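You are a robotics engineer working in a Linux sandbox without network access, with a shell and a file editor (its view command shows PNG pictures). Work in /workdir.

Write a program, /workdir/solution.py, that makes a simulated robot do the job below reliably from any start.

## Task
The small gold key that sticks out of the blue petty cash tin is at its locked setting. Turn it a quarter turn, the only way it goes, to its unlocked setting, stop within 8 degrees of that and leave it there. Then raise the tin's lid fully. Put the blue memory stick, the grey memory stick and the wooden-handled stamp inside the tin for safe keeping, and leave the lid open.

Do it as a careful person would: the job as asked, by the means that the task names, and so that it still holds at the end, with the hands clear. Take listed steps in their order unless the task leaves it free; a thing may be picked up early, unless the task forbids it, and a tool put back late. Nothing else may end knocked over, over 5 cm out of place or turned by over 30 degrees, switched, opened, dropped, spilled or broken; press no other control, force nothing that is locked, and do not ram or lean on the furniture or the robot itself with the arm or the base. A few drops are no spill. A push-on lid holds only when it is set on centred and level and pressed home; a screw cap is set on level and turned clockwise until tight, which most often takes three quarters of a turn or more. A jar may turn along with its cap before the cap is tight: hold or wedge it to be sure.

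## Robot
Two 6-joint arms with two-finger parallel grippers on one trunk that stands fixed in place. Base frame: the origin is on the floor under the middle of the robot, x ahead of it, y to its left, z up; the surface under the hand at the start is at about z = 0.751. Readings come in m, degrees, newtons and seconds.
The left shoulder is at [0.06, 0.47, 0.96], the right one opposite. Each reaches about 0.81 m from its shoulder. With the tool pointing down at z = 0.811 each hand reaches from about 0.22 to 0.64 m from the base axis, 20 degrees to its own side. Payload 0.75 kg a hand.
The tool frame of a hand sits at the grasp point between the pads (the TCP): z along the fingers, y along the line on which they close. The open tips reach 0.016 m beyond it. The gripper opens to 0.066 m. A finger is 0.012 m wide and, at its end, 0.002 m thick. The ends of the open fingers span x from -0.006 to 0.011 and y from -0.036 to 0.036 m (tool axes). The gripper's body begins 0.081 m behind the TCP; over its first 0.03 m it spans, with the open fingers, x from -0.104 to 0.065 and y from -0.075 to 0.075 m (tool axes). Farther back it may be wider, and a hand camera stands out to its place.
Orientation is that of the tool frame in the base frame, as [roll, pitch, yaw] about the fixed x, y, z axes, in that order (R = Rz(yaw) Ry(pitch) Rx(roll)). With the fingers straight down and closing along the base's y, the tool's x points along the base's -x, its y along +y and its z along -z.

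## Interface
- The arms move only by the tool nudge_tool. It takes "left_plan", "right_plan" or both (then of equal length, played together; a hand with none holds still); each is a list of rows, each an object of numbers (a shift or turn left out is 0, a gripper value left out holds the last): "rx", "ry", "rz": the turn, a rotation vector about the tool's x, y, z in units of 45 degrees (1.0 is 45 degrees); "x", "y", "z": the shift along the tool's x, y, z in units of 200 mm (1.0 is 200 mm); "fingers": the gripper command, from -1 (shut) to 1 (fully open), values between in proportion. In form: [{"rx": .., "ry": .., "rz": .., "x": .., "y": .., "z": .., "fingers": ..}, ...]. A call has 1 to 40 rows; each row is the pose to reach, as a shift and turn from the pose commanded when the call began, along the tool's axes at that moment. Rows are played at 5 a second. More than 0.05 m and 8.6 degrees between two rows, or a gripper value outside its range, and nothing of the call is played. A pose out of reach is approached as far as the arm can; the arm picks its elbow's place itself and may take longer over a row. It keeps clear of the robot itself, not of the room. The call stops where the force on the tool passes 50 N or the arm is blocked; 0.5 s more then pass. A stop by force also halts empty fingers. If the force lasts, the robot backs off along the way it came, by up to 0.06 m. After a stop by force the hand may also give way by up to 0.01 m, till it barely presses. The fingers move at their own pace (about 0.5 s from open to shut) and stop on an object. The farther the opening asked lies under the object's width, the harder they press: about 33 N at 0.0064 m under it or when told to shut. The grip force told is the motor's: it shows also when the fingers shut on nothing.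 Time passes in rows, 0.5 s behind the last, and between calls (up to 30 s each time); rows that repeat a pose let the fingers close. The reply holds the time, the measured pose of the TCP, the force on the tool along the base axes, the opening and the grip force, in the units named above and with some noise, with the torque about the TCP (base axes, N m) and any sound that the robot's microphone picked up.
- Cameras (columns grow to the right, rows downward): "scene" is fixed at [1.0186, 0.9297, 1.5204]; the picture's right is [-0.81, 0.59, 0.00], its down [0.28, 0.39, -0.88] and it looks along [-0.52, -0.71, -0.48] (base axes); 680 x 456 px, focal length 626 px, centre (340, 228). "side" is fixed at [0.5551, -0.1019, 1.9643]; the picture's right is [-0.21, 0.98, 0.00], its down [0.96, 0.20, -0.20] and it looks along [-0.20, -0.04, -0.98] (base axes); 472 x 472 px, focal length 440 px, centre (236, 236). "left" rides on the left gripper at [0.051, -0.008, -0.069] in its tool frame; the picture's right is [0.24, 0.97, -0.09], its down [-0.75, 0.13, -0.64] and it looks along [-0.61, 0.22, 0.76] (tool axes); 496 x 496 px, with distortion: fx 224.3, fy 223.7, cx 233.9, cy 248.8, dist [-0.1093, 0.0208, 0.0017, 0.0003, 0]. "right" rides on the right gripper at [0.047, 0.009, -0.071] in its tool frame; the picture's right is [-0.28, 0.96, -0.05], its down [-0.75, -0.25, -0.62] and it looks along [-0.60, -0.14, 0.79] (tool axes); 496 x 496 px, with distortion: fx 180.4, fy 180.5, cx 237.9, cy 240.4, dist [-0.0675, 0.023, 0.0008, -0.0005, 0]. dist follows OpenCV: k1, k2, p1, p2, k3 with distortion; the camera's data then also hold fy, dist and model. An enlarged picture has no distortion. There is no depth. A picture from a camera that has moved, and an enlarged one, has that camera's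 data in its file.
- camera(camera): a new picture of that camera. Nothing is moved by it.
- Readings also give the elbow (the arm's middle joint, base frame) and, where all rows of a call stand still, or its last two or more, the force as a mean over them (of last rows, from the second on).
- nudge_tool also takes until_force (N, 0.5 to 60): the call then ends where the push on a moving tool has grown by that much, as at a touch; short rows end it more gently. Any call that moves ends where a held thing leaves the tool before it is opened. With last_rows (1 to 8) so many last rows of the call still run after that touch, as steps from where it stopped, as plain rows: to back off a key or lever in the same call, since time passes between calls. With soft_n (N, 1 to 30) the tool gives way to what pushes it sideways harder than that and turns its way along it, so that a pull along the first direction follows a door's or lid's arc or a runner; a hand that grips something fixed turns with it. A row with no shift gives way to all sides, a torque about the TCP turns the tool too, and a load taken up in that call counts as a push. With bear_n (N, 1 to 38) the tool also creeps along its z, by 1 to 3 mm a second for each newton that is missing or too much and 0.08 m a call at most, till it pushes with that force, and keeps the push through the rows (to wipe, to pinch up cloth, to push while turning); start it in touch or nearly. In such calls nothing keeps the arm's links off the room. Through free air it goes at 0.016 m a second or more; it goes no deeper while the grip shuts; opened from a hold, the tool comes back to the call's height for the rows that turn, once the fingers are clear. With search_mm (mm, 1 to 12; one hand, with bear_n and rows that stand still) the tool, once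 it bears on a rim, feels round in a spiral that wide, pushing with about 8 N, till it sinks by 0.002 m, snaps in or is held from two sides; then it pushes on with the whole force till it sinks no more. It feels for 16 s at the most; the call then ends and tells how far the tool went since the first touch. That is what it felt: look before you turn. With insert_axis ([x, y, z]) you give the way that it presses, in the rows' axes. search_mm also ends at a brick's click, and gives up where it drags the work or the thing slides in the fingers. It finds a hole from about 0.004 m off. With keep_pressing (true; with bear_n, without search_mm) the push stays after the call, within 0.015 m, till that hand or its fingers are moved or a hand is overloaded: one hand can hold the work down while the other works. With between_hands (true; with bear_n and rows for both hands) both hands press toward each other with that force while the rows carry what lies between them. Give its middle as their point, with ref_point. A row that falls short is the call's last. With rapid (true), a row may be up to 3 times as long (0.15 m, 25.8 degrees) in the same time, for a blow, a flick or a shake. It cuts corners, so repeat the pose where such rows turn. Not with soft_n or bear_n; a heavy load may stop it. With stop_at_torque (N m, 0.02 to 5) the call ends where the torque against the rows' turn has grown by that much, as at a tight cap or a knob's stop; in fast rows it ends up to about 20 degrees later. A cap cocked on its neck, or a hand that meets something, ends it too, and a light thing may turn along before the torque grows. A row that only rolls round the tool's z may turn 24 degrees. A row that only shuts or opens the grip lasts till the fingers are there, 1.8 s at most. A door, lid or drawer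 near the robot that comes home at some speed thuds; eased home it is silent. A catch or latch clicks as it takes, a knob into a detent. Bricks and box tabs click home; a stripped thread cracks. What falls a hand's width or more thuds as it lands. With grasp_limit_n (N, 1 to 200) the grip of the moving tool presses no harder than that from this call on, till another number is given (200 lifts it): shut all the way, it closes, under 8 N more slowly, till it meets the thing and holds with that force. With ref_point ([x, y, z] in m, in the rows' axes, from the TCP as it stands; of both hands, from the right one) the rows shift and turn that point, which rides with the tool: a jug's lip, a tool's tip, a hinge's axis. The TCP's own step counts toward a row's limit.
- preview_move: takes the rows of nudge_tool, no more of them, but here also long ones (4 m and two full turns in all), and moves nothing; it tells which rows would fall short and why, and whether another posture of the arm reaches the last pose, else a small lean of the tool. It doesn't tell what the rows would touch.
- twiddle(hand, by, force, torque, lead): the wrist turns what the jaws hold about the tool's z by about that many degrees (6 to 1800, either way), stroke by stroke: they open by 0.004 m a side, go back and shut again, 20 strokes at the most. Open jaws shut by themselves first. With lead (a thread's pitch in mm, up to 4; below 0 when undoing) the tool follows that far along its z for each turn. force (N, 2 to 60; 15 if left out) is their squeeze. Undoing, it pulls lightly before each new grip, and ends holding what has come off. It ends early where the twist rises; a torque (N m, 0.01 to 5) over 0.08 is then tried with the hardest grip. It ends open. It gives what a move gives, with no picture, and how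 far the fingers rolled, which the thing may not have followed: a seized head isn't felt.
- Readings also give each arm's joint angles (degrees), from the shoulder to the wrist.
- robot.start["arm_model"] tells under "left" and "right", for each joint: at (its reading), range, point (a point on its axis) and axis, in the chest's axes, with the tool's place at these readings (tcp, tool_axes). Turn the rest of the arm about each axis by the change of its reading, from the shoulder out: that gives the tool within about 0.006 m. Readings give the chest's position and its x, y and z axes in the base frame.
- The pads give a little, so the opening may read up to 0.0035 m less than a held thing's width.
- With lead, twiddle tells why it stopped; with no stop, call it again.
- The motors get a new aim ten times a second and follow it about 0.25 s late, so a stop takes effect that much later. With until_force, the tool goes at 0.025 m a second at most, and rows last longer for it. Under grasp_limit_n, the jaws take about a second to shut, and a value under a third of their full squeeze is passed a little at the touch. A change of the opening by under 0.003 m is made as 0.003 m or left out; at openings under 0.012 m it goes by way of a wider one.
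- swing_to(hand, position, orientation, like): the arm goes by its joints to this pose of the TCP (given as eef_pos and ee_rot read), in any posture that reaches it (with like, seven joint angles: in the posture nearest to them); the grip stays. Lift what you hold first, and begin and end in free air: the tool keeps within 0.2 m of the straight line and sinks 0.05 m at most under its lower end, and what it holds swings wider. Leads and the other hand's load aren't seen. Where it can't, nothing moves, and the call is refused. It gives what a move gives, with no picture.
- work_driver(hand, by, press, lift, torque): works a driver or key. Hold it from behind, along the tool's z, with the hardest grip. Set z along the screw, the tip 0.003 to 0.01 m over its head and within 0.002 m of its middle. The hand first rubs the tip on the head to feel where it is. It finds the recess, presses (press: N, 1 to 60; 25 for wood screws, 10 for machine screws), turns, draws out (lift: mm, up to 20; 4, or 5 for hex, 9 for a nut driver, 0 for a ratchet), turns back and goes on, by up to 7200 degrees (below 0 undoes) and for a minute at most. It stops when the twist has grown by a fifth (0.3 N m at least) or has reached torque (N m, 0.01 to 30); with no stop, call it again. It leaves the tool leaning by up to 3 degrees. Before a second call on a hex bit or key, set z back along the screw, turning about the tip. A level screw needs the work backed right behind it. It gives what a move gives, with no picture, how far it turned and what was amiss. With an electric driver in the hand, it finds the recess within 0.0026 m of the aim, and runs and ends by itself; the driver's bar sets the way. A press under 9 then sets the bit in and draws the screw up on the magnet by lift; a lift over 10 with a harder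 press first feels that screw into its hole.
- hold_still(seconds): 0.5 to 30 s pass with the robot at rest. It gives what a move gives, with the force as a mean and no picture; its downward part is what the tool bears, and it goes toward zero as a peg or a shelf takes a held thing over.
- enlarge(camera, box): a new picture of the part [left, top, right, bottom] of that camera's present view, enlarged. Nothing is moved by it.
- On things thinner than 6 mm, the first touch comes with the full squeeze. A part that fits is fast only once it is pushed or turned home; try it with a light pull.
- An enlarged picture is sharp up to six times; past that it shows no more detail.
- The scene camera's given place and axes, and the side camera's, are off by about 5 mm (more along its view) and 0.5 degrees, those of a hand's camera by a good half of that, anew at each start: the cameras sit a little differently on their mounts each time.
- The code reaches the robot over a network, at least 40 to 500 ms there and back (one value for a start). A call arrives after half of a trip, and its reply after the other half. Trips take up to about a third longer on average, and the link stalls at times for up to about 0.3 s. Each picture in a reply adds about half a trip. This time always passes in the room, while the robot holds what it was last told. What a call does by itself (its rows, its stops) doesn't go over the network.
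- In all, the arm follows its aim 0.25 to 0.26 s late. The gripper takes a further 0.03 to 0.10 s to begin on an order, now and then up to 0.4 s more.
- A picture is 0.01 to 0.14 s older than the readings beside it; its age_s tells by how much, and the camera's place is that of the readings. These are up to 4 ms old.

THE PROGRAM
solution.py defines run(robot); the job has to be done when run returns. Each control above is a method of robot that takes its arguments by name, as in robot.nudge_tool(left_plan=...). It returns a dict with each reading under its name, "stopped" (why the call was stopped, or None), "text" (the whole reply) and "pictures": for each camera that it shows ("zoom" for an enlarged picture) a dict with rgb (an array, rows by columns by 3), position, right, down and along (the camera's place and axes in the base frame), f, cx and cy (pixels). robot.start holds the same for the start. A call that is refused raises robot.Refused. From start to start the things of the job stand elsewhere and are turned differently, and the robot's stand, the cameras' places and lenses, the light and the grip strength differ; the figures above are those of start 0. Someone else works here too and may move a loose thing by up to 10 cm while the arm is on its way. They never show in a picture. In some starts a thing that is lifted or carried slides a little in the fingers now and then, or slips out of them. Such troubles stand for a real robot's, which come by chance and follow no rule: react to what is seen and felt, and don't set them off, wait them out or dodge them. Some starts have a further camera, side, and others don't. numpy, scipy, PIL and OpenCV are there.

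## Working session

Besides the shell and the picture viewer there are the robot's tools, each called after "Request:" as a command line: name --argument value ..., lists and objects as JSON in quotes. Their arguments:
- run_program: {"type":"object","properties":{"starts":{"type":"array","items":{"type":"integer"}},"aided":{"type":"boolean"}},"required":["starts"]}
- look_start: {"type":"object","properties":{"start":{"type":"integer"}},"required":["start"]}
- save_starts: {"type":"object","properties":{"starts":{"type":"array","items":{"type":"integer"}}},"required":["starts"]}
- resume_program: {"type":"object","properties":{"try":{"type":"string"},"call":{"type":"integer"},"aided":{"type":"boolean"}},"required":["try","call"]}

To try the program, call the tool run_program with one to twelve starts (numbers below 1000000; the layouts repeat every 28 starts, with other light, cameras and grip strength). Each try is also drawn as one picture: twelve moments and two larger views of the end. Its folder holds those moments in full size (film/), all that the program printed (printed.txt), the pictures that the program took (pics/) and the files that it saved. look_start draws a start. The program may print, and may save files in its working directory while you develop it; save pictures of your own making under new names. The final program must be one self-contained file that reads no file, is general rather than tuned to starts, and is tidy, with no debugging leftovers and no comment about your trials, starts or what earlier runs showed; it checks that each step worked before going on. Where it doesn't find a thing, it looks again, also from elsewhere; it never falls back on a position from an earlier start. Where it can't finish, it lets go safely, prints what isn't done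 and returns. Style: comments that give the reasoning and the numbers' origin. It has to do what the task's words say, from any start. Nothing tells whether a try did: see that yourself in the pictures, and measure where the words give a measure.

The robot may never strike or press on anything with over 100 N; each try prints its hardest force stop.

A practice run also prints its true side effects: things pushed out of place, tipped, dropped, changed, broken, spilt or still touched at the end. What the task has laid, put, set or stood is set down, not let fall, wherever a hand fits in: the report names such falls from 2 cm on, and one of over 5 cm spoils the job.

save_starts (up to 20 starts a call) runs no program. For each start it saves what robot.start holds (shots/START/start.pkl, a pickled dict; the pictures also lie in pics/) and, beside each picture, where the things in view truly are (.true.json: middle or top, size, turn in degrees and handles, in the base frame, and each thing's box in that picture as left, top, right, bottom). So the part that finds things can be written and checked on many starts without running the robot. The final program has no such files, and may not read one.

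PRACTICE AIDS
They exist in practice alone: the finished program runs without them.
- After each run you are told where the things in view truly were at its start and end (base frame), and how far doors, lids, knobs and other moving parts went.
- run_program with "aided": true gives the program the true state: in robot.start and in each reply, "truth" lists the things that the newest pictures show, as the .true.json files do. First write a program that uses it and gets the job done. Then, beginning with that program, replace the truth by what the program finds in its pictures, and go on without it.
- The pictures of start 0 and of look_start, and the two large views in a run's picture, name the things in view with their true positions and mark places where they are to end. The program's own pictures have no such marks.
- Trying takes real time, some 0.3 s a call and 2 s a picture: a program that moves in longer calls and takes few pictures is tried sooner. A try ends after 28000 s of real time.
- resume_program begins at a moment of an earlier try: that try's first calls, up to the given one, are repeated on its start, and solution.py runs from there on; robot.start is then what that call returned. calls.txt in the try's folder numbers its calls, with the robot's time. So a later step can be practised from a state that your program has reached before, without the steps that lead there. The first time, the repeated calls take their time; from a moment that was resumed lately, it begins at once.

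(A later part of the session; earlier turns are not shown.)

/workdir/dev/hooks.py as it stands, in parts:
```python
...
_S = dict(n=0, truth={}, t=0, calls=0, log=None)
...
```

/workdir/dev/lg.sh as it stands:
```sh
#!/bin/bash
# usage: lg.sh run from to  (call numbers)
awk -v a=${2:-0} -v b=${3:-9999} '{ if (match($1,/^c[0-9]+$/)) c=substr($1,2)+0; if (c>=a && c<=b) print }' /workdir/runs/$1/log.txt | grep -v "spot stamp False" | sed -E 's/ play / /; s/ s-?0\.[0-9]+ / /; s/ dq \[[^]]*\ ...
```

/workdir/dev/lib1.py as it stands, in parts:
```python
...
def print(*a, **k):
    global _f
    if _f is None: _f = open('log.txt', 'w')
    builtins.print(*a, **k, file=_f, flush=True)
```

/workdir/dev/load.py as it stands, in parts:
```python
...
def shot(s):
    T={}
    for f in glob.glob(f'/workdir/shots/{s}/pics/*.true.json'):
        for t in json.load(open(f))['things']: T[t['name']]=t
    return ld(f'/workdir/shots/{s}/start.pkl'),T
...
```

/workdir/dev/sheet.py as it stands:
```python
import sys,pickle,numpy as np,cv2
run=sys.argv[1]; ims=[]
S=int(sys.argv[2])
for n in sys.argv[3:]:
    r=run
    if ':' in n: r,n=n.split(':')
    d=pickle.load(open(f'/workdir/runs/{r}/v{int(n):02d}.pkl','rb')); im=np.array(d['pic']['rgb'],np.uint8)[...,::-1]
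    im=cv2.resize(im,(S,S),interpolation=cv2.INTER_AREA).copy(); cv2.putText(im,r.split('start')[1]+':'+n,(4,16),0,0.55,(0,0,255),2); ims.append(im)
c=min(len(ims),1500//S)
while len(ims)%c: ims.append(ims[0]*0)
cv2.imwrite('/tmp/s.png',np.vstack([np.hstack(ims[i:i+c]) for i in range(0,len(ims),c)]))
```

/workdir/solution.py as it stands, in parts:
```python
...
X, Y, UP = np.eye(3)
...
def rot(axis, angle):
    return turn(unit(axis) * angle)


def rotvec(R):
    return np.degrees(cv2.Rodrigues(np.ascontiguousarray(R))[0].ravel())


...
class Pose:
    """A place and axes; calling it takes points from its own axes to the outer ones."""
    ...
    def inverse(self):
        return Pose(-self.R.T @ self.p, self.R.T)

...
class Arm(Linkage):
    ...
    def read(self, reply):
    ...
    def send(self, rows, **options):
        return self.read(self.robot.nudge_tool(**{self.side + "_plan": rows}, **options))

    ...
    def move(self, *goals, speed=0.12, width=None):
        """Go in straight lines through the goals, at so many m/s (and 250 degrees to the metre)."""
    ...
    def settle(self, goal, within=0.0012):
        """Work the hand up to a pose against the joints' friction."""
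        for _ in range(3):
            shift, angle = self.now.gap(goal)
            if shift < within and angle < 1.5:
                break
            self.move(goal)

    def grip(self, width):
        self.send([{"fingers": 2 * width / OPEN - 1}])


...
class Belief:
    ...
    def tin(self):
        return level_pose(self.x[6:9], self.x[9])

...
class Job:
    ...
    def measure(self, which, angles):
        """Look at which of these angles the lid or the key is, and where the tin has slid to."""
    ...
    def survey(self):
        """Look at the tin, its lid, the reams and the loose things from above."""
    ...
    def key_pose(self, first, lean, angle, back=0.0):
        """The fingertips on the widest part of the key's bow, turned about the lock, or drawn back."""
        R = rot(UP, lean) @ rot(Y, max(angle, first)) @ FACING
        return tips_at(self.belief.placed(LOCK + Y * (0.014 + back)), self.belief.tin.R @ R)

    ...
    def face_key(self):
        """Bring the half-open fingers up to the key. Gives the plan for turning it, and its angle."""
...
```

Request:
run_program --starts '[46,12,24,27,10,17,13,22]' --aided true

```text
start 46: the program crashed; ended at 187 s after 109 calls; force stops 0; side effects: none; picture: runs/022_start46/film.png
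truly, at the start (base frame, m): petty cash tin lock middle [0.525, -0.349, 0.894], turned to 0.0 degrees (shut 0.0, open 90.0); petty cash tin lid middle [0.52, -0.42, 0.936], turned to -0.0 degrees (shut 0.0, open 105.0); backup memory stick middle [0.447, -0.249, 0.759], turned 85.0 degrees; archive memory stick middle [0.697, -0.294, 0.759], turned 89.0 degrees; petty cash tin middle [0.52, -0.422, 0.886], turned 176.0 degrees; paid stamp middle [0.371, -0.281, 0.794], turned -124.0 degrees; petty cash key middle [0.526, -0.331, 0.892], turned 176.0 degrees
truly, at the end (base frame, m): petty cash tin lock middle [0.526, -0.374, 0.892], turned to 90.0 degrees (shut 0.0, open 90.0); petty cash tin lid middle [0.544, -0.577, 0.994], turned to 105.0 degrees (shut 0.0, open 105.0); backup memory stick middle [0.534, -0.45, 0.867], turned -87.0 degrees; archive memory stick middle [0.613, -0.451, 0.869], turned 95.0 degrees; petty cash tin middle [0.532, -0.448, 0.886], turned -175.0 degrees; paid stamp middle [0.46, -0.453, 0.904], turned -111.0 degrees; petty cash key middle [0.523, -0.357, 0.892], turned 6.0 degrees; ream of paper middle [0.516, -0.461, 0.833], turned 177.0 degrees; ream of paper middle [0.516, -0.461, 0.781], turned 175.0 degrees; pen pot middle [0.762, -0.479, 0.801], turned 125.0 degrees; water bottle middle [0.87, -0.191, 0.862], turned 122.0 degrees; lid middle [0.87, -0.191, 0.965], turned 122.0 degrees; mug middle [0.431, -0.681, 0.806], turned -154.0 degrees; water glass middle [0.913, -0.313, 0.801], turned 47.0 degrees
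truly, parts that move: petty cash tin lock turns from 0 (shut) to 90 (open) degrees: 0 at the start, 0 to 90 on the way, 90 at the end; petty cash tin lid turns from 0 (shut) to 105 (open) degrees: -0 at the start, -0 to 105 on the way, 105 at the end; calculator equals key slides from 0 (shut) to 2 (open) mm: -0 at the start, -0 to -0 on the way, -0 at the end
Traceback (most recent call last):
  File "solution.py", line 1619, in run
    try: _run(_Robot(robot))
         ~~~~^^^^^^^^^^^^^^^
  File "solution.py", line 1533, in run
    job.work()
    ~~~~~~~~^^
  File "solution.py", line 1522, in work
    self.look_from(*self.OVERVIEW)
                    ^^^^^^^^^^^^^
AttributeError: 'Job' object has no attribute 'OVERVIEW'

start 12: the program crashed; ended at 151 s after 102 calls; force stops 0; side effects: none; picture: runs/022_start12/film.png
truly, at the start (base frame, m): petty cash tin lock middle [0.412, 0.358, 0.883], turned to 0.0 degrees (shut 0.0, open 90.0); petty cash tin lid middle [0.461, 0.307, 0.925], turned to -0.0 degrees (shut 0.0, open 105.0); backup memory stick middle [0.283, 0.383, 0.749], turned 130.0 degrees; archive memory stick middle [0.492, 0.542, 0.749], turned 123.0 degrees; petty cash tin middle [0.462, 0.305, 0.875], turned -136.0 degrees; paid stamp middle [0.232, 0.331, 0.784], turned -33.0 degrees; petty cash key middle [0.399, 0.37, 0.881], turned -136.0 degrees
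truly, at the end (base frame, m): petty cash tin lock middle [0.421, 0.357, 0.881], turned to 89.6 degrees (shut 0.0, open 90.0); petty cash tin lid middle [0.557, 0.206, 0.983], turned to 105.0 degrees (shut 0.0, open 105.0); backup memory stick middle [0.459, 0.29, 0.858], turned -113.0 degrees; cash box top [0.469, 0.302, 0.853], turned -138.0 degrees; archive memory stick middle [0.502, 0.315, 0.859], turned 90.0 degrees; petty cash tin middle [0.469, 0.302, 0.875], turned -138.0 degrees; paid stamp middle [0.431, 0.237, 0.894], turned -66.0 degrees; petty cash key middle [0.408, 0.369, 0.881], turned 44.0 degrees; ream of paper middle [0.466, 0.285, 0.823], turned -139.0 degrees; coin middle [0.513, 0.32, 0.854], turned 145.0 degrees; coin middle [0.485, 0.279, 0.854], turned -169.0 degrees; coin middle [0.449, 0.253, 0.854], turned -122.0 degrees; coin middle [0.54, 0.331, 0.854], turned 98.0 degrees; ream of paper middle [0.466, 0.285, 0.771], turned -141.0 degrees; water bottle middle [0.532, 0.71, 0.851], turned 160.0 degrees; lid middle [0.532, 0.71, 0.955], turned 160.0 degrees
truly, parts that move: petty cash tin lock turns from 0 (shut) to 90 (open) degrees: 0 at the start, 0 to 89.6 on the way, 89.6 at the end; petty cash tin lid turns from 0 (shut) to 105 (open) degrees: -0 at the start, -0 to 105 on the way, 105 at the end; calculator equals key slides from 0 (shut) to 2 (open) mm: -0 at the start, -0 to -0 on the way, -0 at the end
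Traceback (most recent call last):
  File "solution.py", line 1619, in run
    try: _run(_Robot(robot))
         ~~~~^^^^^^^^^^^^^^^
  File "solution.py", line 1533, in run
    job.work()
    ~~~~~~~~^^
  File "solution.py", line 1522, in work
    self.look_from(*self.OVERVIEW)
                    ^^^^^^^^^^^^^
AttributeError: 'Job' object has no attribute 'OVERVIEW'

start 24: the program crashed; ended at 156 s after 101 calls; force stops 0; side effects: none; picture: runs/022_start24/film.png
truly, at the start (base frame, m): petty cash tin lock middle [0.492, 0.072, 0.885], turned to 0.0 degrees (shut 0.0, open 90.0); petty cash tin lid middle [0.492, 0.001, 0.927], turned to -0.0 degrees (shut 0.0, open 105.0); backup memory stick middle [0.405, 0.133, 0.75], turned 95.0 degrees; archive memory stick middle [0.657, 0.14, 0.75], turned 95.0 degrees; petty cash tin middle [0.492, -0.001, 0.877], turned -180.0 degrees; paid stamp middle [0.295, 0.083, 0.785], turned 79.0 degrees; petty cash key middle [0.492, 0.09, 0.883], turned -180.0 degrees; laptop lid middle [0.489, -0.631, 0.872], turned to 116.3 degrees (shut 0.0, open 116.0)
truly, at the end (base frame, m): petty cash tin lock middle [0.497, 0.069, 0.883], turned to 90.0 degrees (shut 0.0, open 90.0); petty cash tin lid middle [0.492, -0.135, 0.985], turned to 105.0 degrees (shut 0.0, open 105.0); backup memory stick middle [0.495, -0.021, 0.861], turned -144.0 degrees; archive memory stick middle [0.54, -0.024, 0.86], turned 65.0 degrees; petty cash tin middle [0.494, -0.005, 0.877], turned 179.0 degrees; paid stamp middle [0.419, -0.002, 0.895], turned 61.0 degrees; petty cash key middle [0.495, 0.086, 0.883], turned 0.0 degrees; coin middle [0.41, 0.027, 0.855], turned 7.0 degrees; coin middle [0.446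, -0.026, 0.855], turned -165.0 degrees; coin middle [0.566, -0.033, 0.855], turned 54.0 degrees; ream of paper middle [0.494, -0.045, 0.824], turned -178.0 degrees; ream of paper middle [0.494, -0.045, 0.772], turned -180.0 degrees; pen pot middle [0.733, 0.02, 0.795], turned 32.0 degrees; water bottle middle [0.775, 0.245, 0.853], turned 145.0 degrees; lid middle [0.775, 0.245, 0.956], turned 145.0 degrees; laptop lid middle [0.489, -0.631, 0.872], turned to 116.3 degrees (shut 0.0, open 116.0)
truly, parts that move: petty cash tin lock turns from 0 (shut) to 90 (open) degrees: 0 at the start, 0 to 90 on the way, 90 at the end; petty cash tin lid turns from 0 (shut) to 105 (open) degrees: -0 at the start, -0 to 105 on the way, 105 at the end; laptop lid turns from 0 (shut) to 116 (open) degrees: 116.3 at the start, 116.3 to 116.3 on the way, 116.3 at the end
Traceback (most recent call last):
  File "solution.py", line 1619, in run
    try: _run(_Robot(robot))
         ~~~~^^^^^^^^^^^^^^^
  File "solution.py", line 1533, in run
    job.work()
    ~~~~~~~~^^
  File "solution.py", line 1522, in work
    self.look_from(*self.OVERVIEW)
                    ^^^^^^^^^^^^^
AttributeError: 'Job' object has no attribute 'OVERVIEW'

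start 27: the program crashed; ended at 171 s after 101 calls; force stops 0; side effects: none; picture: runs/022_start27/film.png
truly, at the start (base frame, m): petty cash tin lock middle [0.486, -0.541, 0.897], turned to 0.0 degrees (shut 0.0, open 90.0); petty cash tin lid middle [0.486, -0.612, 0.939], turned to -0.0 degrees (shut 0.0, open 105.0); backup memory stick middle [0.421, -0.445, 0.763], turned 88.0 degrees; archive memory stick middle [0.665, -0.432, 0.763], turned 91.0 degrees; petty cash tin middle [0.486, -0.615, 0.889], turned 180.0 degrees; paid stamp middle [0.327, -0.388, 0.798], turned 83.0 degrees; petty cash key middle [0.486, -0.524, 0.896], turned 180.0 degrees
truly, at the end (base frame, m): petty cash tin lock middle [0.485, -0.542, 0.895], turned to 90.0 degrees (shut 0.0, open 90.0); petty cash tin lid middle [0.485, -0.745, 0.997], turned to 105.0 degrees (shut 0.0, open 105.0); backup memory stick middle [0.502, -0.612, 0.872], turned 71.0 degrees; archive memory stick middle [0.484, -0.648, 0.873], turned 50.0 degrees; petty cash tin middle [0.484, -0.615, 0.889], turned -180.0 degrees; paid stamp middle [0.413, -0.618, 0.908], turned 95.0 degrees; petty cash key middle [0.484, -0.524, 0.896], turned 0.0 degrees; ream of paper middle [0.509, -0.632, 0.837], turned 180.0 degrees; ream of paper middle [0.509, -0.632, 0.785], turned 178.0 degrees; water bottle middle [0.821, -0.378, 0.865], turned 131.0 degrees; lid middle [0.821, -0.378, 0.969], turned 131.0 degrees; pen pot middle [0.34, -0.824, 0.806], turned 172.0 degrees; water glass middle [0.901, -0.463, 0.802], turned 97.0 degrees
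truly, parts that move: petty cash tin lock turns from 0 (shut) to 90 (open) degrees: 0 at the start, 0 to 90 on the way, 90 at the end; petty cash tin lid turns from 0 (shut) to 105 (open) degrees: -0 at the start, -0 to 105 on the way, 105 at the end; calculator equals key slides from 0 (shut) to 2 (open) mm: -0 at the start, -0 to -0 on the way, -0 at the end
Traceback (most recent call last):
  File "solution.py", line 1619, in run
    try: _run(_Robot(robot))
         ~~~~^^^^^^^^^^^^^^^
  File "solution.py", line 1533, in run
    job.work()
    ~~~~~~~~^^
  File "solution.py", line 1522, in work
    self.look_from(*self.OVERVIEW)
                    ^^^^^^^^^^^^^
AttributeError: 'Job' object has no attribute 'OVERVIEW'

start 10: the program ran to its end; ended at 279 s after 221 calls; force stops 0; side effects: cash box was pushed out of place; cash box hangs over the edge; picture: runs/022_start10/film.png
truly, at the start (base frame, m): petty cash tin lock middle [0.495, 0.023, 0.89], turned to 0.0 degrees (shut 0.0, open 90.0); petty cash tin lid middle [0.487, -0.047, 0.932], turned to -0.0 degrees (shut 0.0, open 105.0); backup memory stick middle [0.402, 0.119, 0.756], turned 86.0 degrees; archive memory stick middle [0.65, 0.137, 0.756], turned 95.0 degrees; petty cash tin middle [0.487, -0.05, 0.882], turned 174.0 degrees; paid stamp middle [0.354, 0.209, 0.791], turned 55.0 degrees; laptop lid middle [0.461, -0.652, 0.877], turned to 116.3 degrees (shut 0.0, open 116.0); petty cash key middle [0.496, 0.041, 0.889], turned 174.0 degrees
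truly, at the end (base frame, m): petty cash tin lock middle [0.506, -0.084, 0.89], turned to 0.0 degrees (shut 0.0, open 90.0); petty cash tin lid middle [0.486, -0.152, 0.932], turned to -0.0 degrees (shut 0.0, open 105.0); backup memory stick middle [0.402, 0.119, 0.756], turned 86.0 degrees; archive memory stick middle [0.65, 0.137, 0.756], turned 95.0 degrees; petty cash tin middle [0.486, -0.155, 0.882], turned 165.0 degrees; paid stamp middle [0.354, 0.209, 0.791], turned 55.0 degrees; petty cash key middle [0.51, -0.067, 0.889], turned 165.0 degrees; ream of paper middle [0.491, -0.081, 0.83], turned 176.0 degrees; ream of paper middle [0.482, -0.067, 0.778], turned 179.0 degrees; pen pot middle [0.801, -0.132, 0.8], turned 125.0 degrees; water glass middle [0.828, 0.042, 0.797], turned 38.0 degrees; lid middle [0.791, 0.208, 0.962], turned 97.0 degrees; water bottle middle [0.791, 0.208, 0.858], turned 97.0 degrees; laptop lid middle [0.461, -0.652, 0.877], turned to 116.3 degrees (shut 0.0, open 116.0); forecast sheet middle [0.672, -0.317, 0.752], its own corners [[0.771, -0.469, 0.752], [0.849, -0.274, 0.752], [0.573, -0.164, 0.752], [0.495, -0.36, 0.752]], 100% lying open; calculator middle [0.667, -0.36, 0.769], turned 53.0 degrees
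truly, parts that move: petty cash tin lock turns from 0 (shut) to 90 (open) degrees: 0 at the start, 0 to 0.6 on the way, 0 at the end; petty cash tin lid turns from 0 (shut) to 105 (open) degrees: -0 at the start, -0 to -0 on the way, -0 at the end; laptop lid turns from 0 (shut) to 116 (open) degrees: 116.3 at the start, 116.3 to 116.3 on the way, 116.3 at the end; calculator memory plus key slides from 0 (shut) to 2 (open) mm: -0 at the start, -0 to -0 on the way, -0 at the end
Giving up: stopped in row 4 (left hand): the arm was blocked (hand on something outside); the commanded pose is now the measured one.
Not done: turning the key.
Not done: raising the lid.
Not done: putting the blue memory stick into the tin.
Not done: putting the grey memory stick into the tin.
Not done: putting the stamp into the tin.

start 17: the program ran to its end; ended at 516 s after 312 calls; force stops 0; side effects: cash box was pushed out of place; cash key came off; picture: runs/022_start17/film.png
truly, at the start (base frame, m): petty cash tin lock middle [0.509, 0.072, 0.881], turned to 0.0 degrees (shut 0.0, open 90.0); petty cash tin lid middle [0.52, 0.002, 0.922], turned to -0.0 degrees (shut 0.0, open 105.0); backup memory stick middle [0.397, 0.161, 0.746], turned 99.0 degrees; archive memory stick middle [0.699, 0.2, 0.746], turned 100.0 degrees; petty cash tin middle [0.52, -0.001, 0.873], turned -171.0 degrees; paid stamp middle [0.315, 0.114, 0.781], turned -1.0 degrees; petty cash key middle [0.506, 0.089, 0.879], turned -171.0 degrees; laptop lid middle [0.583, -0.622, 0.868], turned to 116.3 degrees (shut 0.0, open 116.0)
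truly, at the end (base frame, m): petty cash tin lock middle [0.586, -0.018, 0.881], turned to 0.0 degrees (shut 0.0, open 90.0); petty cash tin lid middle [0.589, -0.089, 0.922], turned to -0.0 degrees (shut 0.0, open 105.0); backup memory stick middle [0.397, 0.161, 0.746], turned 99.0 degrees; cash box top [0.589, -0.091, 0.85], turned -178.0 degrees; archive memory stick middle [0.699, 0.2, 0.746], turned 100.0 degrees; petty cash tin middle [0.589, -0.091, 0.873], turned -178.0 degrees; paid stamp middle [0.315, 0.114, 0.781], turned -1.0 degrees; petty cash key middle [0.585, 0.011, 0.878], turned -178.0 degrees; ream of paper middle [0.55, -0.044, 0.82], turned -177.0 degrees; ream of paper middle [0.537, -0.038, 0.768], turned -175.0 degrees; water bottle middle [0.825, 0.125, 0.849], turned 122.0 degrees; lid middle [0.825, 0.125, 0.952], turned 122.0 degrees; pen pot middle [0.766, -0.167, 0.79], turned -132.0 degrees; water glass middle [0.948, 0.173, 0.788], turned 37.0 degrees; forecast sheet middle [0.754, -0.264, 0.742], its own corners [[0.87, -0.404, 0.742], [0.925, -0.201, 0.742], [0.638, -0.124, 0.742], [0.583, -0.327, 0.742]], 100% lying open; laptop lid middle [0.583, -0.622, 0.868], turned to 116.3 degrees (shut 0.0, open 116.0)
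truly, parts that move: petty cash tin lock turns from 0 (shut) to 90 (open) degrees: 0 at the start, 0 to 0.5 on the way, 0 at the end; petty cash tin lid turns from 0 (shut) to 105 (open) degrees: -0 at the start, -0 to -0 on the way, -0 at the end; laptop lid turns from 0 (shut) to 116 (open) degrees: 116.3 at the start, 116.3 to 116.3 on the way, 116.3 at the end; calculator divide key slides from 0 (shut) to 2 (open) mm: -0 at the start, -0 to -0 on the way, -0 at the end; calculator power-off key slides from 0 (shut) to 2 (open) mm: -0 at the start, -0 to -0 on the way, -0 at the end; calculator times key slides from 0 (shut) to 2 (open) mm: -0 at the start, -0 to -0 on the way, -0 at the end
Giving up: something is in the arm's way.
Not done: raising the lid.
Not done: putting the blue memory stick into the tin.
Not done: putting the grey memory stick into the tin.
Not done: putting the stamp into the tin.

start 13: the program ran to its end; ended at 118 s after 73 calls; force stops 0; side effects: none; picture: runs/022_start13/film.png
truly, at the start (base frame, m): petty cash tin lid middle [0.404, -0.072, 0.932], turned to -0.0 degrees (shut 0.0, open 105.0); backup memory stick middle [0.318, 0.102, 0.756], turned 84.0 degrees; archive memory stick middle [0.629, 0.105, 0.756], turned 88.0 degrees; petty cash tin middle [0.404, -0.074, 0.882], turned 176.0 degrees; paid stamp middle [0.317, 0.167, 0.791], turned 91.0 degrees; petty cash key middle [0.411, 0.017, 0.889], turned 176.0 degrees; laptop lid middle [0.408, -0.683, 0.877], turned to 116.3 degrees (shut 0.0, open 116.0)
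truly, at the end (base frame, m): petty cash tin lock middle [0.415, -0.026, 0.888], turned to 89.5 degrees (shut 0.0, open 90.0); petty cash tin lid middle [0.407, -0.096, 0.932], turned to -0.0 degrees (shut 0.0, open 105.0); backup memory stick middle [0.318, 0.102, 0.756], turned 84.0 degrees; archive memory stick middle [0.629, 0.105, 0.756], turned 88.0 degrees; petty cash tin middle [0.407, -0.099, 0.882], turned 175.0 degrees; paid stamp middle [0.317, 0.167, 0.791], turned 91.0 degrees; petty cash key middle [0.415, -0.008, 0.888], turned 105.0 degrees; ream of paper middle [0.433, -0.098, 0.83], turned -179.0 degrees; ream of paper middle [0.433, -0.098, 0.778], turned 178.0 degrees; lid middle [0.746, 0.179, 0.962], turned 62.0 degrees; water bottle middle [0.746, 0.179, 0.858], turned 62.0 degrees; pen pot middle [0.741, -0.096, 0.802], turned -169.0 degrees; laptop lid middle [0.408, -0.683, 0.877], turned to 116.3 degrees (shut 0.0, open 116.0); water glass middle [0.792, 0.022, 0.796], turned 58.0 degrees; mug middle [0.705, -0.275, 0.802], turned 7.0 degrees
truly, parts that move: petty cash tin lid turns from 0 (shut) to 105 (open) degrees: -0 at the start, -0 to 6.2 on the way, -0 at the end; laptop lid turns from 0 (shut) to 116 (open) degrees: 116.3 at the start, 116.3 to 116.3 on the way, 116.3 at the end; petty cash tin lock turns from 0 (shut) to 90 (open) degrees: 0 at the start, 0 to 90 on the way, 89.5 at the end
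Giving up: the lid doesn't rise.
Not done: raising the lid.
Not done: putting the blue memory stick into the tin.
Not done: putting the grey memory stick into the tin.
Not done: putting the stamp into the tin.

start 22: the program crashed; ended at 342 s after 202 calls; force stops 1, the hardest at 62 N; side effects: none; picture: runs/022_start22/film.png
truly, at the start (base frame, m): petty cash tin lock middle [0.495, 0.075, 0.885], turned to 0.0 degrees (shut 0.0, open 90.0); petty cash tin lid middle [0.483, 0.005, 0.927], turned to -0.0 degrees (shut 0.0, open 105.0); backup memory stick middle [0.387, 0.142, 0.751], turned 80.0 degrees; archive memory stick middle [0.657, 0.149, 0.751], turned 91.0 degrees; petty cash tin middle [0.482, 0.003, 0.877], turned 171.0 degrees; paid stamp middle [0.336, 0.257, 0.786], turned 23.0 degrees; laptop lid middle [0.42, -0.63, 0.872], turned to 116.3 degrees (shut 0.0, open 116.0); petty cash key middle [0.497, 0.093, 0.884], turned 171.0 degrees
truly, at the end (base frame, m): petty cash tin lock middle [0.497, 0.07, 0.883], turned to 90.0 degrees (shut 0.0, open 90.0); petty cash tin lid middle [0.46, -0.13, 0.985], turned to 105.0 degrees (shut 0.0, open 105.0); backup memory stick middle [0.389, 0.144, 0.751], turned 82.0 degrees; archive memory stick middle [0.657, 0.149, 0.751], turned 91.0 degrees; petty cash tin middle [0.483, -0.002, 0.877], turned 170.0 degrees; paid stamp middle [0.434, 0.013, 0.895], turned -38.0 degrees; petty cash key middle [0.498, 0.088, 0.884], turned -10.0 degrees; coin middle [0.519, -0.03, 0.856], turned 92.0 degrees; coin middle [0.549, -0.041, 0.856], turned 45.0 degrees; ream of paper middle [0.472, -0.047, 0.825], turned 178.0 degrees; ream of paper middle [0.472, -0.047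, 0.773], turned 176.0 degrees; laptop lid middle [0.42, -0.63, 0.872], turned to 116.3 degrees (shut 0.0, open 116.0); water glass middle [0.843, 0.052, 0.794], turned 117.0 degrees; lid middle [0.87, 0.232, 0.957], turned 81.0 degrees; water bottle middle [0.87, 0.232, 0.853], turned 81.0 degrees; mug middle [0.8, -0.151, 0.793], turned 82.0 degrees
truly, parts that move: petty cash tin lock turns from 0 (shut) to 90 (open) degrees: 0 at the start, 0 to 90 on the way, 90 at the end; petty cash tin lid turns from 0 (shut) to 105 (open) degrees: -0 at the start, -0 to 105 on the way, 105 at the end; laptop lid turns from 0 (shut) to 116 (open) degrees: 116.3 at the start, 116.3 to 116.3 on the way, 116.3 at the end; calculator power-off key slides from 0 (shut) to 2 (open) mm: -0 at the start, -0 to -0 on the way, -0 at the end; calculator memory plus key slides from 0 (shut) to 2 (open) mm: -0 at the start, -0 to -0 on the way, -0 at the end
Leaving the blue memory stick: it couldn't be put in.
Leaving the grey memory stick: it couldn't be put in.
Traceback (most recent call last):
  File "solution.py", line 1619, in run
    try: _run(_Robot(robot))
         ~~~~^^^^^^^^^^^^^^^
  File "solution.py", line 1533, in run
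    job.work()
    ~~~~~~~~^^
  File "solution.py", line 1522, in work
    self.look_from(*self.OVERVIEW)
                    ^^^^^^^^^^^^^
AttributeError: 'Job' object has no attribute 'OVERVIEW'
```

```bash
cd /workdir && sed -i 's/\*self.OVERVIEW/*OVERVIEW/' src/60_job.py
for s in 10 17; do dev/lg.sh 022_start$s | grep -A1 "measure<turn_key\|^FAIL" | grep "^M\|^FAIL" | sed -E 's/tin \[[^]]*\]//; s/ i\[[^]]*\]//; s/lid [-.0-9]* //g' | head -14 ; done; ls -d runs/01*; for r in runs/01[0-8]_start23; do echo $r; grep -c . $r/log.txt; done
```

```text
M q=.86  -5.7 key 12.0 tip [.9 99.1 34.6] T [.486, -.054] .856 -6.0 lock .1
M q=.84  -5.8 key 11.6 tip [.1 100 33.4] T [.484, -.057] .856 -6.0 lock .0
M q=.81  -5.9 key 17.4 tip [-1 101.7 34] T [.482, -.061] .856 -6.0 lock .0
M q=.75  -5.9 key 60.0 tip [-1.8 101.4 32.3] T [.48, -.066] .856 -6.0 lock .0
FAILURE Stopped stopped in row 8 (left hand): the held thing left the tool; the commanded pose is now the measured one
M q=.86  -3.1 key 9.7 tip [-1.5 101.2 31.8] T [.477, -.07] .856 -4.0 lock .0
M q=.81  -3.0 key 16.2 tip [-1.8 100.8 32.6] T [.478, -.075] .856 -4.0 lock .0
M q=.82  -3.0 key 15.1 tip [-2.5 101.5 32.1] T [.477, -.079] .856 -4.0 lock .1
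M q=.88  -3.2 key 9.5 tip [-1.5 101.2 33.1] T [.477, -.083] .856 -4.0 lock .1
M q=.63  -3.2 key 10.4 tip [-.2 99.7 33.6] T [.477, -.088] .856 -5.0 lock .1
M q=.80  -3.4 key 16.6 tip [-1 101.9 33.5] T [.475, -.093] .856 -5.0 lock .0
M q=.62  -3.1 key 11.5 tip [-.6 100.6 35.3] T [.475, -.098] .856 -4.0 lock .0
M q=.66  -2.9 key 17.6 tip [-.9 100.8 37.3] T [.474, -.103] .856 -4.0 lock .0
M q=.69  -3.4 key 12.2 tip [-1.8 100.3 38.8] T [.474, -.107] .856 -5.0 lock .0
M q=.86  8.5 key 8.4 tip [-1 96.9 33.4] T [.519, -.002] .846 9.0 lock .0
M q=.88  8.4 key 7.2 tip [-1.4 98.8 32.5] T [.52, -.004] .846 8.0 lock .0
M q=.87  8.3 key 7.1 tip [-.8 97.7 34] T [.521, -.005] .846 8.0 lock .0
M q=.87  8.1 key 7.3 tip [-1.2 97.6 34] T [.522, -.006] .846 8.0 lock .1
M q=.88  7.9 key 6.9 tip [-.9 98.7 33.1] T [.523, -.007] .846 8.0 lock .1
M q=.88  7.9 key 6.7 tip [-1 97.5 33.7] T [.524, -.008] .846 8.0 lock .1
M q=.90  7.5 key 6.7 tip [-.9 98 32.9] T [.525, -.009] .846 8.0 lock .0
M q=.88  7.0 key 6.8 tip [-1.8 97.8 33.5] T [.526, -.01] .846 7.0 lock .0
M q=.90  6.6 key 3.2 tip [-.8 97.9 33.9] T [.527, -.011] .846 7.0 lock .0
M q=.90  6.0 key 4.8 tip [-1.3 98.1 34.5] T [.528, -.012] .846 6.0 lock .0
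M q=.89  5.6 key 7.3 tip [-1.8 98.2 31.7] T [.528, -.013] .846 6.0 lock .1
M q=.88  5.3 key 7.4 tip [-1.7 97.5 33.2] T [.529, -.014] .846 6.0 lock .1
FAILURE Failure the key won't turn
M q=.88  5.4 key 10.0 tip [-2.2 97.2 33.5] T [.53, -.014] .846 6.0 lock .0
runs/011_start23
runs/011_start40
runs/011_start46
runs/012_start23
runs/012_start40
runs/013_start0
runs/013_start23
runs/014_start23
runs/015_start0
runs/015_start23
runs/016_start23
runs/016_start40
runs/016_start46
runs/017_start0
runs/018_start23
runs/019_start2
runs/011_start23
33
runs/012_start23
78
runs/013_start23
53
runs/014_start23
117
runs/015_start23
63
runs/016_start23
54
runs/018_start23
37
```

```bash
cd /workdir && ls dev; cat dev/e9h.py dev/e9b.py | head -70; cut -c1-170 runs/018_start23/printed.txt | head -20; cut -c1-170 runs/015_start23/printed.txt | head -32
```

```text
an3.py
an4.py
b009.pkl
cache009.py
e1.py
e2.py
e3.py
e4.py
e5.py
e6.py
e7.py
e8.py
e9.py
e9b.py
e9h.py
fitfinger.py
fitshape.py
fitstamp.py
hooks.py
jerr.py
lg.sh
lib0.py
lib1.py
load.py
m0.png
m1.png
mont.py
mount.pkl
reams0.pkl
reams1.pkl
reams10.pkl
reams11.pkl
reams12.pkl
reams13.pkl
reams14.pkl
reams15.pkl
reams16.pkl
reams17.pkl
reams18.pkl
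reams19.pkl
reams2.pkl
reams20.pkl
reams21.pkl
reams22.pkl
reams23.pkl
reams24.pkl
reams25.pkl
reams26.pkl
reams27.pkl
reams3.pkl
reams4.pkl
reams5.pkl
reams6.pkl
reams7.pkl
reams8.pkl
reams9.pkl
rep.py
sheet.py
src_bak1
src_bak2
summ.py
summ2.py
t_chain.py
t_job.py
t_key.py
t_key2.py
t_plan.py
t_reach.py
t_reams.py
t_scene.py
t_show.py
t_things.py
tips.py
v.png
def run(robot):
    j = Job(robot); j.find_tin(); j.take_arm(); self = j
    self.sweep_to(self.viewpoint([-0.03, 0.22, 0.24], 70))
    self.calibrate(self.picture("hand"))
    self.sweep_to(self.viewpoint([0, 0.165, 0.1], 25))
    self.check_tin()
    lean, _ = self.plan_key(self.arm); lean = (lean[0], lean[0], 0)
    self.go(self.key_pose(lean, 0, 0.03), width=0.04)
    self.check_tin()
    self.go(self.key_pose(lean, 0), speed=0.04)
    self.check_tin()
    self.settle(self.key_pose(lean, 0))
    def z(tag):
        h = j.arm.read(robot.hold_still(seconds=1.0)); tq = np.array(h[j.arm.side + '_torque']) @ j.belief.tin.R
        roll = np.degrees(np.arctan2(*(-(j.belief.tin.R.T @ j.arm.now.R[:, 0])[[0, 2]])))
        r = robot.camera(camera='side'); T = _S['truth']; k = T['petty cash key']
        fresh = 'petty cash tin lock' in [t['name'] for t in r['truth']]
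        if not fresh: r = robot.camera(camera=j.arm.side); fresh = 'petty cash tin lock' in [t['name'] for t in r['truth']]
        l = T['petty cash tin lock']
        log('ZZ', tag, 'lock', l['now'], '' if fresh else 'STALE', 'key', ((np.array(k['centre']) - l['pivot']) @ j.belief.tin.R * 1000).round(1), k['yaw'], k['tilt'], 'tin', T['petty cash tin']['centre'][:2], T['petty cash tin']['yaw'], 'w', j.arm.width, 'gf', h[j.arm.side+'_finger_force'], 'roll %.1f' % roll, 'T', tq.round(2), 'F', (j.arm.force @ j.belief.tin.R).round(0), 'h', round(1000*np.diff(k['foot_top_z'])[0]), 'tt', T['petty cash tin']['tilt'], T['petty cash tin']['foot_top_z'])
        return l['now']
    def P(a, off=(0, 0, 0), pitch=0):
        return self.key_pose((lean[0] + pitch, lean[0] + pitch, 0), a).shifted(j.belief.tin.R @ np.array(off) / 1000)
    mv = j.arm.move
    def regrip(off=(0, 0, 0), w=0, f=200):
        j.arm.grip(0.03); j.belief.loosen(j.belief.TIN, [0.002, 0.002, 0, 1]); j.belief.loosen(12, 8); j.check_tin(); log('ZZ   key seen', round(j.belief.x[12], 1)); j.settle(P(0, off)); j.arm.grip(w, f)
    o = (0, 6, 0)
    regrip(o)
    def fast(angles, pure=False):
        arm = j.arm; rows = []
        for a in angles:
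            if pure: aim = arm.aim * Pose([0, 0, 0], rot(UP, -(a - angles[-1])))
            else: aim = arm.command_for(arm.solve([P(a, (0, 4, 0))])[0], 0)
            step = arm.aim.inverse() * aim
            rows.append(dict(zip(("x", "y", "z", "rx", "ry", "rz"), np.r_[step.p / 0.2, rotvec(step.R) / 45].round(6).tolist())))
        try:
            t = _S['t']; arm.send(rows, rapid=True); arm.aim = aim; log('ZZ took', _S['t'] - t)
        except robot.Refused as e: log('ZZ refused', e)
    mv(P(-3, o))
    for k in range(1):
        fast([22, 47, 54, 30, 10]); 
        if z('fast') > 5: return
    mv(P(-12, o))
    fast([56, 56, -12], True)
    if z('pure') > 5: return
    mv(P(10, o))
    fast([34, 50, 26, 50, 26, 50, 26, 50, 26, 50, 26, 50, 26, 50, 26, 50, 26, 50, 26, 50, 26, 10])
    if z('shake') > 5: return
    j.arm.grip(0.04); mv(P(0, o)); j.picture('hand', j.belief.placed(LOCK), 0.02); mv(P(90, o)); j.picture('hand', j.belief.placed(LOCK), 0.02)
    mv(P(90, (0, 40, 0))); j.picture('side', j.belief.placed(LOCK), 0.02); j.picture('scene', j.belief.placed(LOCK), 0.02)
```

```bash
cd /workdir && for r in 014_start23 015_start23 016_start23 016_start40; do echo $r; grep ZZ runs/$r/log.txt | grep -v seen | sed -E 's/ tin \[[^]]*\] [-0-9.]*//; s/ tt .*//; s/^ZZ //; s/ F \[[^]]*\]//' | cut -c1-130 | head -24; done
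```

```text
014_start23
fork lock 0.0 key [-1. 21.2 0. ] -173.0 90 w 0.0021
('fork', 15) lock 0.1 key [-1. 21.2 0. ] -173.0 90 w 0.0036
('fork', 25) lock 0.1 key [ 0. 21.1 1. ] -173.0 89 w 0.0039
('fork', 32) lock 0.2 key [ 0. 21.1 1. ] -174.0 89 w 0.0023
back lock 0.4 key [ 0. 21.1 0. ] -174.0 90 w 0.0047
pushed lock 0.0 key [ 0. 21.1 0. ] -174.0 90 w 0.0
after push lock 0.3 key [-0.1 21.1 0. ] -174.0 90 w 0.0008
(0, 0, 3) lock 0.3 key [-1. 21.2 0. ] -173.0 90 w 0.0008
(0, 0, -3) lock 0.2 key [-0.9 21.2 0. ] -174.0 90 w 0.0008
(0, 3, 0) lock 0.2 key [ 0.1 21.1 0. ] -173.0 90 w 0.0008
deep 20 lock 0.2 key [-0.9 21.2 0. ] -174.0 90 w 0.0013
deep 28 lock 0.4 key [-1. 20.2 0. ] -173.0 90 w 0.0021
shallow 20 lock 0.3 key [-0.7 21.2 0. ] -173.0 90 w 0.0008
shallow 28 lock 0.5 key [-0.7 21.2 1. ] -172.0 89 w 0.001
shallow 36 lock 0.6 key [ 0.3 21.1 1. ] -171.0 87 w 0.0013
015_start23
shut lock -0.0 key [ 0. 21.1 0. ] -174.0 90 w 0.0008 gf 32.7 roll -0.3 T [ 0.06 -0.01 0.05] h 22
4 lock 0.1 key [ 0. 21.1 0. ] -174.0 90 w 0.0008 gf 32.6 roll 3.6 T [-0.2 -0.1 -0.32] h 22
8 lock 0.1 key [ 0. 21.1 0. ] -174.0 90 w 0.0008 gf 32.9 roll 8.1 T [-0.4 -0.08 -0.19] h 22
12 lock 0.1 key [ 0. 21.1 0. ] -174.0 90 w 0.0008 gf 33.2 roll 11.6 T [-0.4 -0.1 -0.07] h 22
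16 lock 0.2 key [ 0. 21.1 0. ] -174.0 90 w 0.0008 gf 33.1 roll 15.6 T [-0.3 -0.14 -0.04] h 22
20 lock 0.2 key [ 0. 21.1 0. ] -174.0 91 w 0.0008 gf 32.9 roll 19.6 T [-0.06 -0.17 -0.05] h 22
24 lock 0.4 key [ 0. 21.1 0. ] -175.0 92 w 0.0008 gf 32.8 roll 23.1 T [-0.05 -0.23 0. ] h 22
28 lock 0.5 key [-1. 21.2 0. ] -174.0 90 w 0.001 gf 33.1 roll 27.2 T [-0.05 -0.22 -0.22] h 21
32 lock 0.5 key [ 0. 21.1 1. ] -173.0 89 w 0.001 gf 33.5 roll 31.1 T [-0.02 -0.3 0.07] h 21
36 lock 0.6 key [ 0. 21.1 1. ] -173.0 88 w 0.001 gf 33.6 roll 34.8 T [ 0.17 -0.37 0.38] h 21
held lock 0.6 key [ 0. 21.1 1. ] -172.0 87 w 0.001 gf 33.0 roll 35.0 T [ 0.05 -0.25 0.25] h 22
28 lock 0.4 key [ 0. 21.1 1. ] -173.0 87 w 0.001 gf 32.9 roll 27.2 T [-0.44 -0.18 0.16] h 22
20 lock 0.2 key [ 0. 21.1 1. ] -173.0 88 w 0.0008 gf 33.1 roll 19.5 T [ 0.07 -0.11 0.12] h 23
12 lock -0.0 key [ 0. 21.1 1. ] -174.0 88 w 0.0008 gf 32.0 roll 12.3 T [-0.17 0.09 0.18] h 23
4 lock -0.0 key [ 0. 21.1 1. ] -174.0 88 w 0.0008 gf 33.1 roll 3.9 T [-0.15 0.1 -0.11] h 23
-4 lock -0.0 key [ 0. 21.1 1. ] -174.0 88 w 0.0008 gf 32.8 roll -3.9 T [-0.24 0.08 -0.21] h 23
016_start23
20 lock 0.3 key [-0. 21.1 1. ] -174.0 89 w 0.0008 gf 33.3 roll 19.6 T [-0.01 -0.17 -0.04] h 23
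28 lock 0.5 key [ 0.1 22.1 0. ] -174.0 90 w 0.001 gf 33.1 roll 27.5 T [-0.09 -0.26 -0.22] h 21
34 lock 0.5 key [-0. 21.1 0. ] -175.0 91 w 0.0013 gf 32.7 roll 33.1 T [ 0.01 -0.32 -0.02] h 21
38 lock 0.6 key [-0. 21.1 1. ] -173.0 88 w 0.001 gf 33.2 roll 37.1 T [ 0.08 -0.36 0.35] h 21
42 lock 0.6 key [-0. 21.1 1. ] -172.0 87 w 0.0013 gf 33.2 roll 40.8 T [-0.01 -0.36 0.27] h 20
46 lock 0.6 key [-0. 21.1 1. ] -173.0 89 w 0.0013 gf 32.8 roll 44.8 T [ 0.15 -0.35 0.36] h 19
50 lock 0.5 key [ 0.1 22.1 1. ] -173.0 89 w 0.0013 gf 33.2 roll 49.2 T [-0.22 -0.32 0.2 ] h 17
54 lock 0.5 key [-0.9 22.2 0. ] -177.0 93 w 0.0013 gf 33.3 roll 53.1 T [ 0.18 -0.32 -0.18] h 17
58 lock 0.4 key [ 0.2 23.1 1. ] -172.0 88 w 0.0013 gf 33.3 roll 57.5 T [-0.27 -0.29 0.14] h 15
64 lock 0.3 key [ 0.3 24.1 1. ] -172.0 88 w 0.001 gf 32.7 roll 63.2 T [-0.19 -0.17 0.1 ] h 14
016_start40
20 lock 0.2 key [ 0.3 21.9 0. ] -136.0 90 w 0.001 gf 29.9 roll 19.5 T [ 0.33 -0.26 0.09] h 21
28 lock 0.4 key [-0.4 21.2 1. ] -136.0 90 w 0.0013 gf 30.2 roll 27.3 T [ 0.25 -0.38 0.2 ] h 21
34 lock 0.5 key [-0.4 21.2 1. ] -135.0 89 w 0.0013 gf 29.9 roll 33.3 T [ 0.13 -0.38 0.14] h 21
38 lock 0.6 key [ 0.3 20.5 1. ] -134.0 87 w 0.0013 gf 30.5 roll 36.9 T [ 0.12 -0.41 0.56] h 21
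42 lock 0.6 key [ 0.3 21.9 2. ] -133.0 86 w 0.0013 gf 30.1 roll 41.1 T [ 0.13 -0.42 0.46] h 21
46 lock 33.8 key [ 0.3 21.9 1. ] -136.0 88 w 0.001 gf 30.1 roll 46.0 T [ 0.09 -0.1 0.32] h 18
```

```bash
cd /workdir && python -c "
exec(open('dev/load.py').read())
T=shot(27)[1]
for k in ('petty cash tin lock','petty cash key','petty cash tin lid','petty cash tin'): print(T[k])"
cat > dev/e10h.py <<'E'
def run(robot):
    j = Job(robot); j.survey(); plan, _ = j.face_key(); arm = j.arm
    def P(a, back=0): return j.key_pose(-99, 0, a, back / 1000)
    def z(tag):
        w = arm.width; gf = _S['last'].get(arm.side + '_finger_force'); tq = (np.array(_S['last'][arm.side + '_torque']) @ j.belief.tin.R)[1]
        arm.grip(0.04); a = j.measure(12, range(-10, 170, 5)); T = _S['truth']; k = T['petty cash key']; l = T['petty cash tin lock']
        print(tag, 'lock', l['now'], 'key', round(a), ((np.array(k['centre']) - l['pivot']) @ j.belief.tin.R * 1000).round(0), 'tin', T['petty cash tin']['centre'][:2], 'w', w, 'gf', gf, 'T%.2f' % tq, 'dt%.1f' % _S.get('dt', 0))
        if l['now'] > 5 or a > 30:
            at(a); arm.grip(0); arm.move(*[P(x) for x in range(int(a), -26, -7)], P(-25), P(-6), speed=0.16); arm.grip(0.04); j.measure(12, range(-10, 170, 5))
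            if _S['truth']['petty cash tin lock']['now'] > 0.3: print('  relock', _S['truth']['petty cash tin lock']['now'])
    def at(a, back=0): arm.move(P(a, back), speed=0.16); arm.settle(P(a, back))
    def pure(a0, angles, fingers=None):
        s = np.sign(rotvec((P(0).inverse() * P(10)).R)[2]); t = _S['t']
        rows = [dict(rz=float(s * (a - a0) / 45)) for a in angles]
        if fingers: [r.update(fingers=f) for r, f in zip(rows, fingers)]
        try: arm.send(rows, rapid=True); arm.aim = arm.aim * Pose([0, 0, 0], rot(UP, s * (angles[-1] - a0)))
        except robot.Refused as e: print('refused', e)
        _S['dt'] = _S['t'] - t
E
cat > dev/e10b.py <<'E'
    at(50, -8); arm.grip(0); z('snap deep')
    at(50, -1); arm.grip(0); z('snap shallow')
    at(-8, -1); arm.grip(0); pure(-8, [54, 54, 40]); z('pure')
    at(-8, -5); arm.grip(0); pure(-8, [56, 56, 40]); z('pure deep')
    at(0, -1); arm.grip(0); pure(0, [24, 48] + [30, 54] * 8 + [40]); z('shake')
E
cat src/*.py dev/e10h.py dev/e10b.py dev/hooks.py > solution.py
```

```text
{'name': 'petty cash tin lock', 'centre': [0.486, -0.541, 0.897], 'moves': 'turns', 'axis': [0.0, 1.0, 0.0], 'pivot': [0.486, -0.545, 0.896], 'now': 0.0, 'shut_open': [0.0, 90.0]}
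{'name': 'petty cash key', 'centre': [0.486, -0.524, 0.896], 'size': [0.002, 0.022, 0.042], 'yaw': 180.0, 'tilt': 90, 'foot_top_z': [0.885, 0.907]}
{'name': 'petty cash tin lid', 'centre': [0.486, -0.612, 0.939], 'handles': [[0.486, -0.528, 0.923]], 'moves': 'turns', 'axis': [1.0, 0.0, 0.0], 'pivot': [0.485, -0.701, 0.917], 'now': -0.0, 'shut_open': [0.0, 105.0]}
{'name': 'petty cash tin', 'centre': [0.486, -0.615, 0.889], 'size': [0.25, 0.168, 0.053], 'yaw': 180.0, 'tilt': 0, 'foot_top_z': [0.863, 0.916]}
```

Request:
run_program --starts '[10,17]' --aided true

```text
start 10: the program ran to its end; ended at 53 s after 45 calls; force stops 0; side effects: the hand isn't clear of cash box lid; picture: runs/023_start10/film.png
truly, at the start (base frame, m): petty cash tin lock middle [0.495, 0.023, 0.89], turned to 0.0 degrees (shut 0.0, open 90.0); petty cash tin lid middle [0.487, -0.047, 0.932], turned to -0.0 degrees (shut 0.0, open 105.0); backup memory stick middle [0.402, 0.119, 0.756], turned 86.0 degrees; archive memory stick middle [0.65, 0.137, 0.756], turned 95.0 degrees; petty cash tin middle [0.487, -0.05, 0.882], turned 174.0 degrees; paid stamp middle [0.354, 0.209, 0.791], turned 55.0 degrees; laptop lid middle [0.461, -0.652, 0.877], turned to 116.3 degrees (shut 0.0, open 116.0); petty cash key middle [0.496, 0.041, 0.889], turned 174.0 degrees
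truly, at the end (base frame, m): petty cash tin lock middle [0.488, 0.018, 0.89], turned to 0.0 degrees (shut 0.0, open 90.0); petty cash tin lid middle [0.483, -0.053, 0.932], turned to -0.0 degrees (shut 0.0, open 105.0); backup memory stick middle [0.402, 0.119, 0.756], turned 86.0 degrees; archive memory stick middle [0.65, 0.137, 0.756], turned 95.0 degrees; petty cash tin middle [0.483, -0.056, 0.882], turned 177.0 degrees; paid stamp middle [0.354, 0.209, 0.791], turned 55.0 degrees; petty cash key middle [0.488, 0.035, 0.888], turned 177.0 degrees; ream of paper middle [0.482, -0.067, 0.83], turned -179.0 degrees; ream of paper middle [0.482, -0.067, 0.778], turned 179.0 degrees; water bottle middle [0.791, 0.208, 0.858], turned 97.0 degrees; lid middle [0.791, 0.208, 0.962], turned 97.0 degrees; water glass middle [0.828, 0.042, 0.797], turned 38.0 degrees; laptop lid middle [0.461, -0.652, 0.877], turned to 116.3 degrees (shut 0.0, open 116.0); pen pot middle [0.801, -0.132, 0.8], turned 125.0 degrees; forecast sheet middle [0.672, -0.317, 0.752], its own corners [[0.771, -0.469, 0.752], [0.849, -0.274, 0.752], [0.573, -0.164, 0.752], [0.495, -0.36, 0.752]], 100% lying open
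truly, parts that move: petty cash tin lock turns from 0 (shut) to 90 (open) degrees: 0 at the start, 0 to 0.5 on the way, 0 at the end; petty cash tin lid turns from 0 (shut) to 105 (open) degrees: -0 at the start, -0 to -0 on the way, -0 at the end; laptop lid turns from 0 (shut) to 116 (open) degrees: 116.3 at the start, 116.3 to 116.3 on the way, 116.3 at the end
snap deep lock 0.1 key 10 [ 0. 22. -1.] tin [0.486, -0.049] w 0.0048 gf 21.3 T-0.20 dt0.0
snap shallow lock 0.0 key 7 [-1. 21.  0.] tin [0.485, -0.05] w 0.0041 gf 20.5 T-0.28 dt0.0
refused row 1 steps farther than a row can; nothing moved
pure lock 0.0 key -3 [-0. 21.  0.] tin [0.485, -0.05] w 0.001 gf 21.2 T0.05 dt0.0
refused row 1 steps farther than a row can; nothing moved
pure deep lock 0.0 key -7 [-0. 21.  0.] tin [0.485, -0.05] w 0.001 gf 21.1 T-0.02 dt0.0
shake lock 0.1 key 65 [-0. 21.  0.] tin [0.483, -0.052] w 0.003 gf 20.8 T-0.12 dt4.4

start 17: the program ran to its end; ended at 56 s after 35 calls; force stops 0; side effects: the hand isn't clear of cash box lid; picture: runs/023_start17/film.png
truly, at the start (base frame, m): petty cash tin lock middle [0.509, 0.072, 0.881], turned to 0.0 degrees (shut 0.0, open 90.0); petty cash tin lid middle [0.52, 0.002, 0.922], turned to -0.0 degrees (shut 0.0, open 105.0); backup memory stick middle [0.397, 0.161, 0.746], turned 99.0 degrees; archive memory stick middle [0.699, 0.2, 0.746], turned 100.0 degrees; petty cash tin middle [0.52, -0.001, 0.873], turned -171.0 degrees; paid stamp middle [0.315, 0.114, 0.781], turned -1.0 degrees; petty cash key middle [0.506, 0.089, 0.879], turned -171.0 degrees; laptop lid middle [0.583, -0.622, 0.868], turned to 116.3 degrees (shut 0.0, open 116.0)
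truly, at the end (base frame, m): petty cash tin lock middle [0.502, 0.068, 0.881], turned to 0.0 degrees (shut 0.0, open 90.0); petty cash tin lid middle [0.507, -0.002, 0.922], turned to -0.0 degrees (shut 0.0, open 105.0); backup memory stick middle [0.397, 0.161, 0.746], turned 99.0 degrees; archive memory stick middle [0.699, 0.2, 0.746], turned 100.0 degrees; petty cash tin middle [0.507, -0.005, 0.873], turned -176.0 degrees; paid stamp middle [0.315, 0.114, 0.781], turned -1.0 degrees; petty cash key middle [0.5, 0.089, 0.879], turned -176.0 degrees; ream of paper middle [0.537, -0.038, 0.82], turned -173.0 degrees; ream of paper middle [0.537, -0.038, 0.768], turned -175.0 degrees; water bottle middle [0.825, 0.125, 0.849], turned 122.0 degrees; lid middle [0.825, 0.125, 0.952], turned 122.0 degrees; pen pot middle [0.766, -0.167, 0.79], turned -132.0 degrees; laptop lid middle [0.583, -0.622, 0.868], turned to 116.3 degrees (shut 0.0, open 116.0)
truly, parts that move: petty cash tin lock turns from 0 (shut) to 90 (open) degrees: 0 at the start, 0 to 0.5 on the way, 0 at the end; petty cash tin lid turns from 0 (shut) to 105 (open) degrees: -0 at the start, -0 to -0 on the way, -0 at the end; laptop lid turns from 0 (shut) to 116 (open) degrees: 116.3 at the start, 116.3 to 116.3 on the way, 116.3 at the end
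snap deep lock 0.1 key 9 [-0. 21.  0.] tin [0.519, -0.003] w 0.0021 gf 33.2 T-0.25 dt0.0
snap shallow lock 0.0 key 8 [-0. 23.  0.] tin [0.518, -0.004] w 0.0017 gf 33.7 T-0.19 dt0.0
refused row 1 steps farther than a row can; nothing moved
pure lock 0.0 key -2 [ 0. 23.  0.] tin [0.519, -0.004] w 0.0008 gf 32.4 T0.00 dt0.0
refused row 1 steps farther than a row can; nothing moved
pure deep lock 0.0 key 0 [ 0. 23.  0.] tin [0.519, -0.004] w 0.0008 gf 33.3 T-0.05 dt0.0
shake lock 0.0 key 3 [ 0. 24.  0.] tin [0.507, -0.005] w 0.0015 gf 32.7 T-0.25 dt4.8
```

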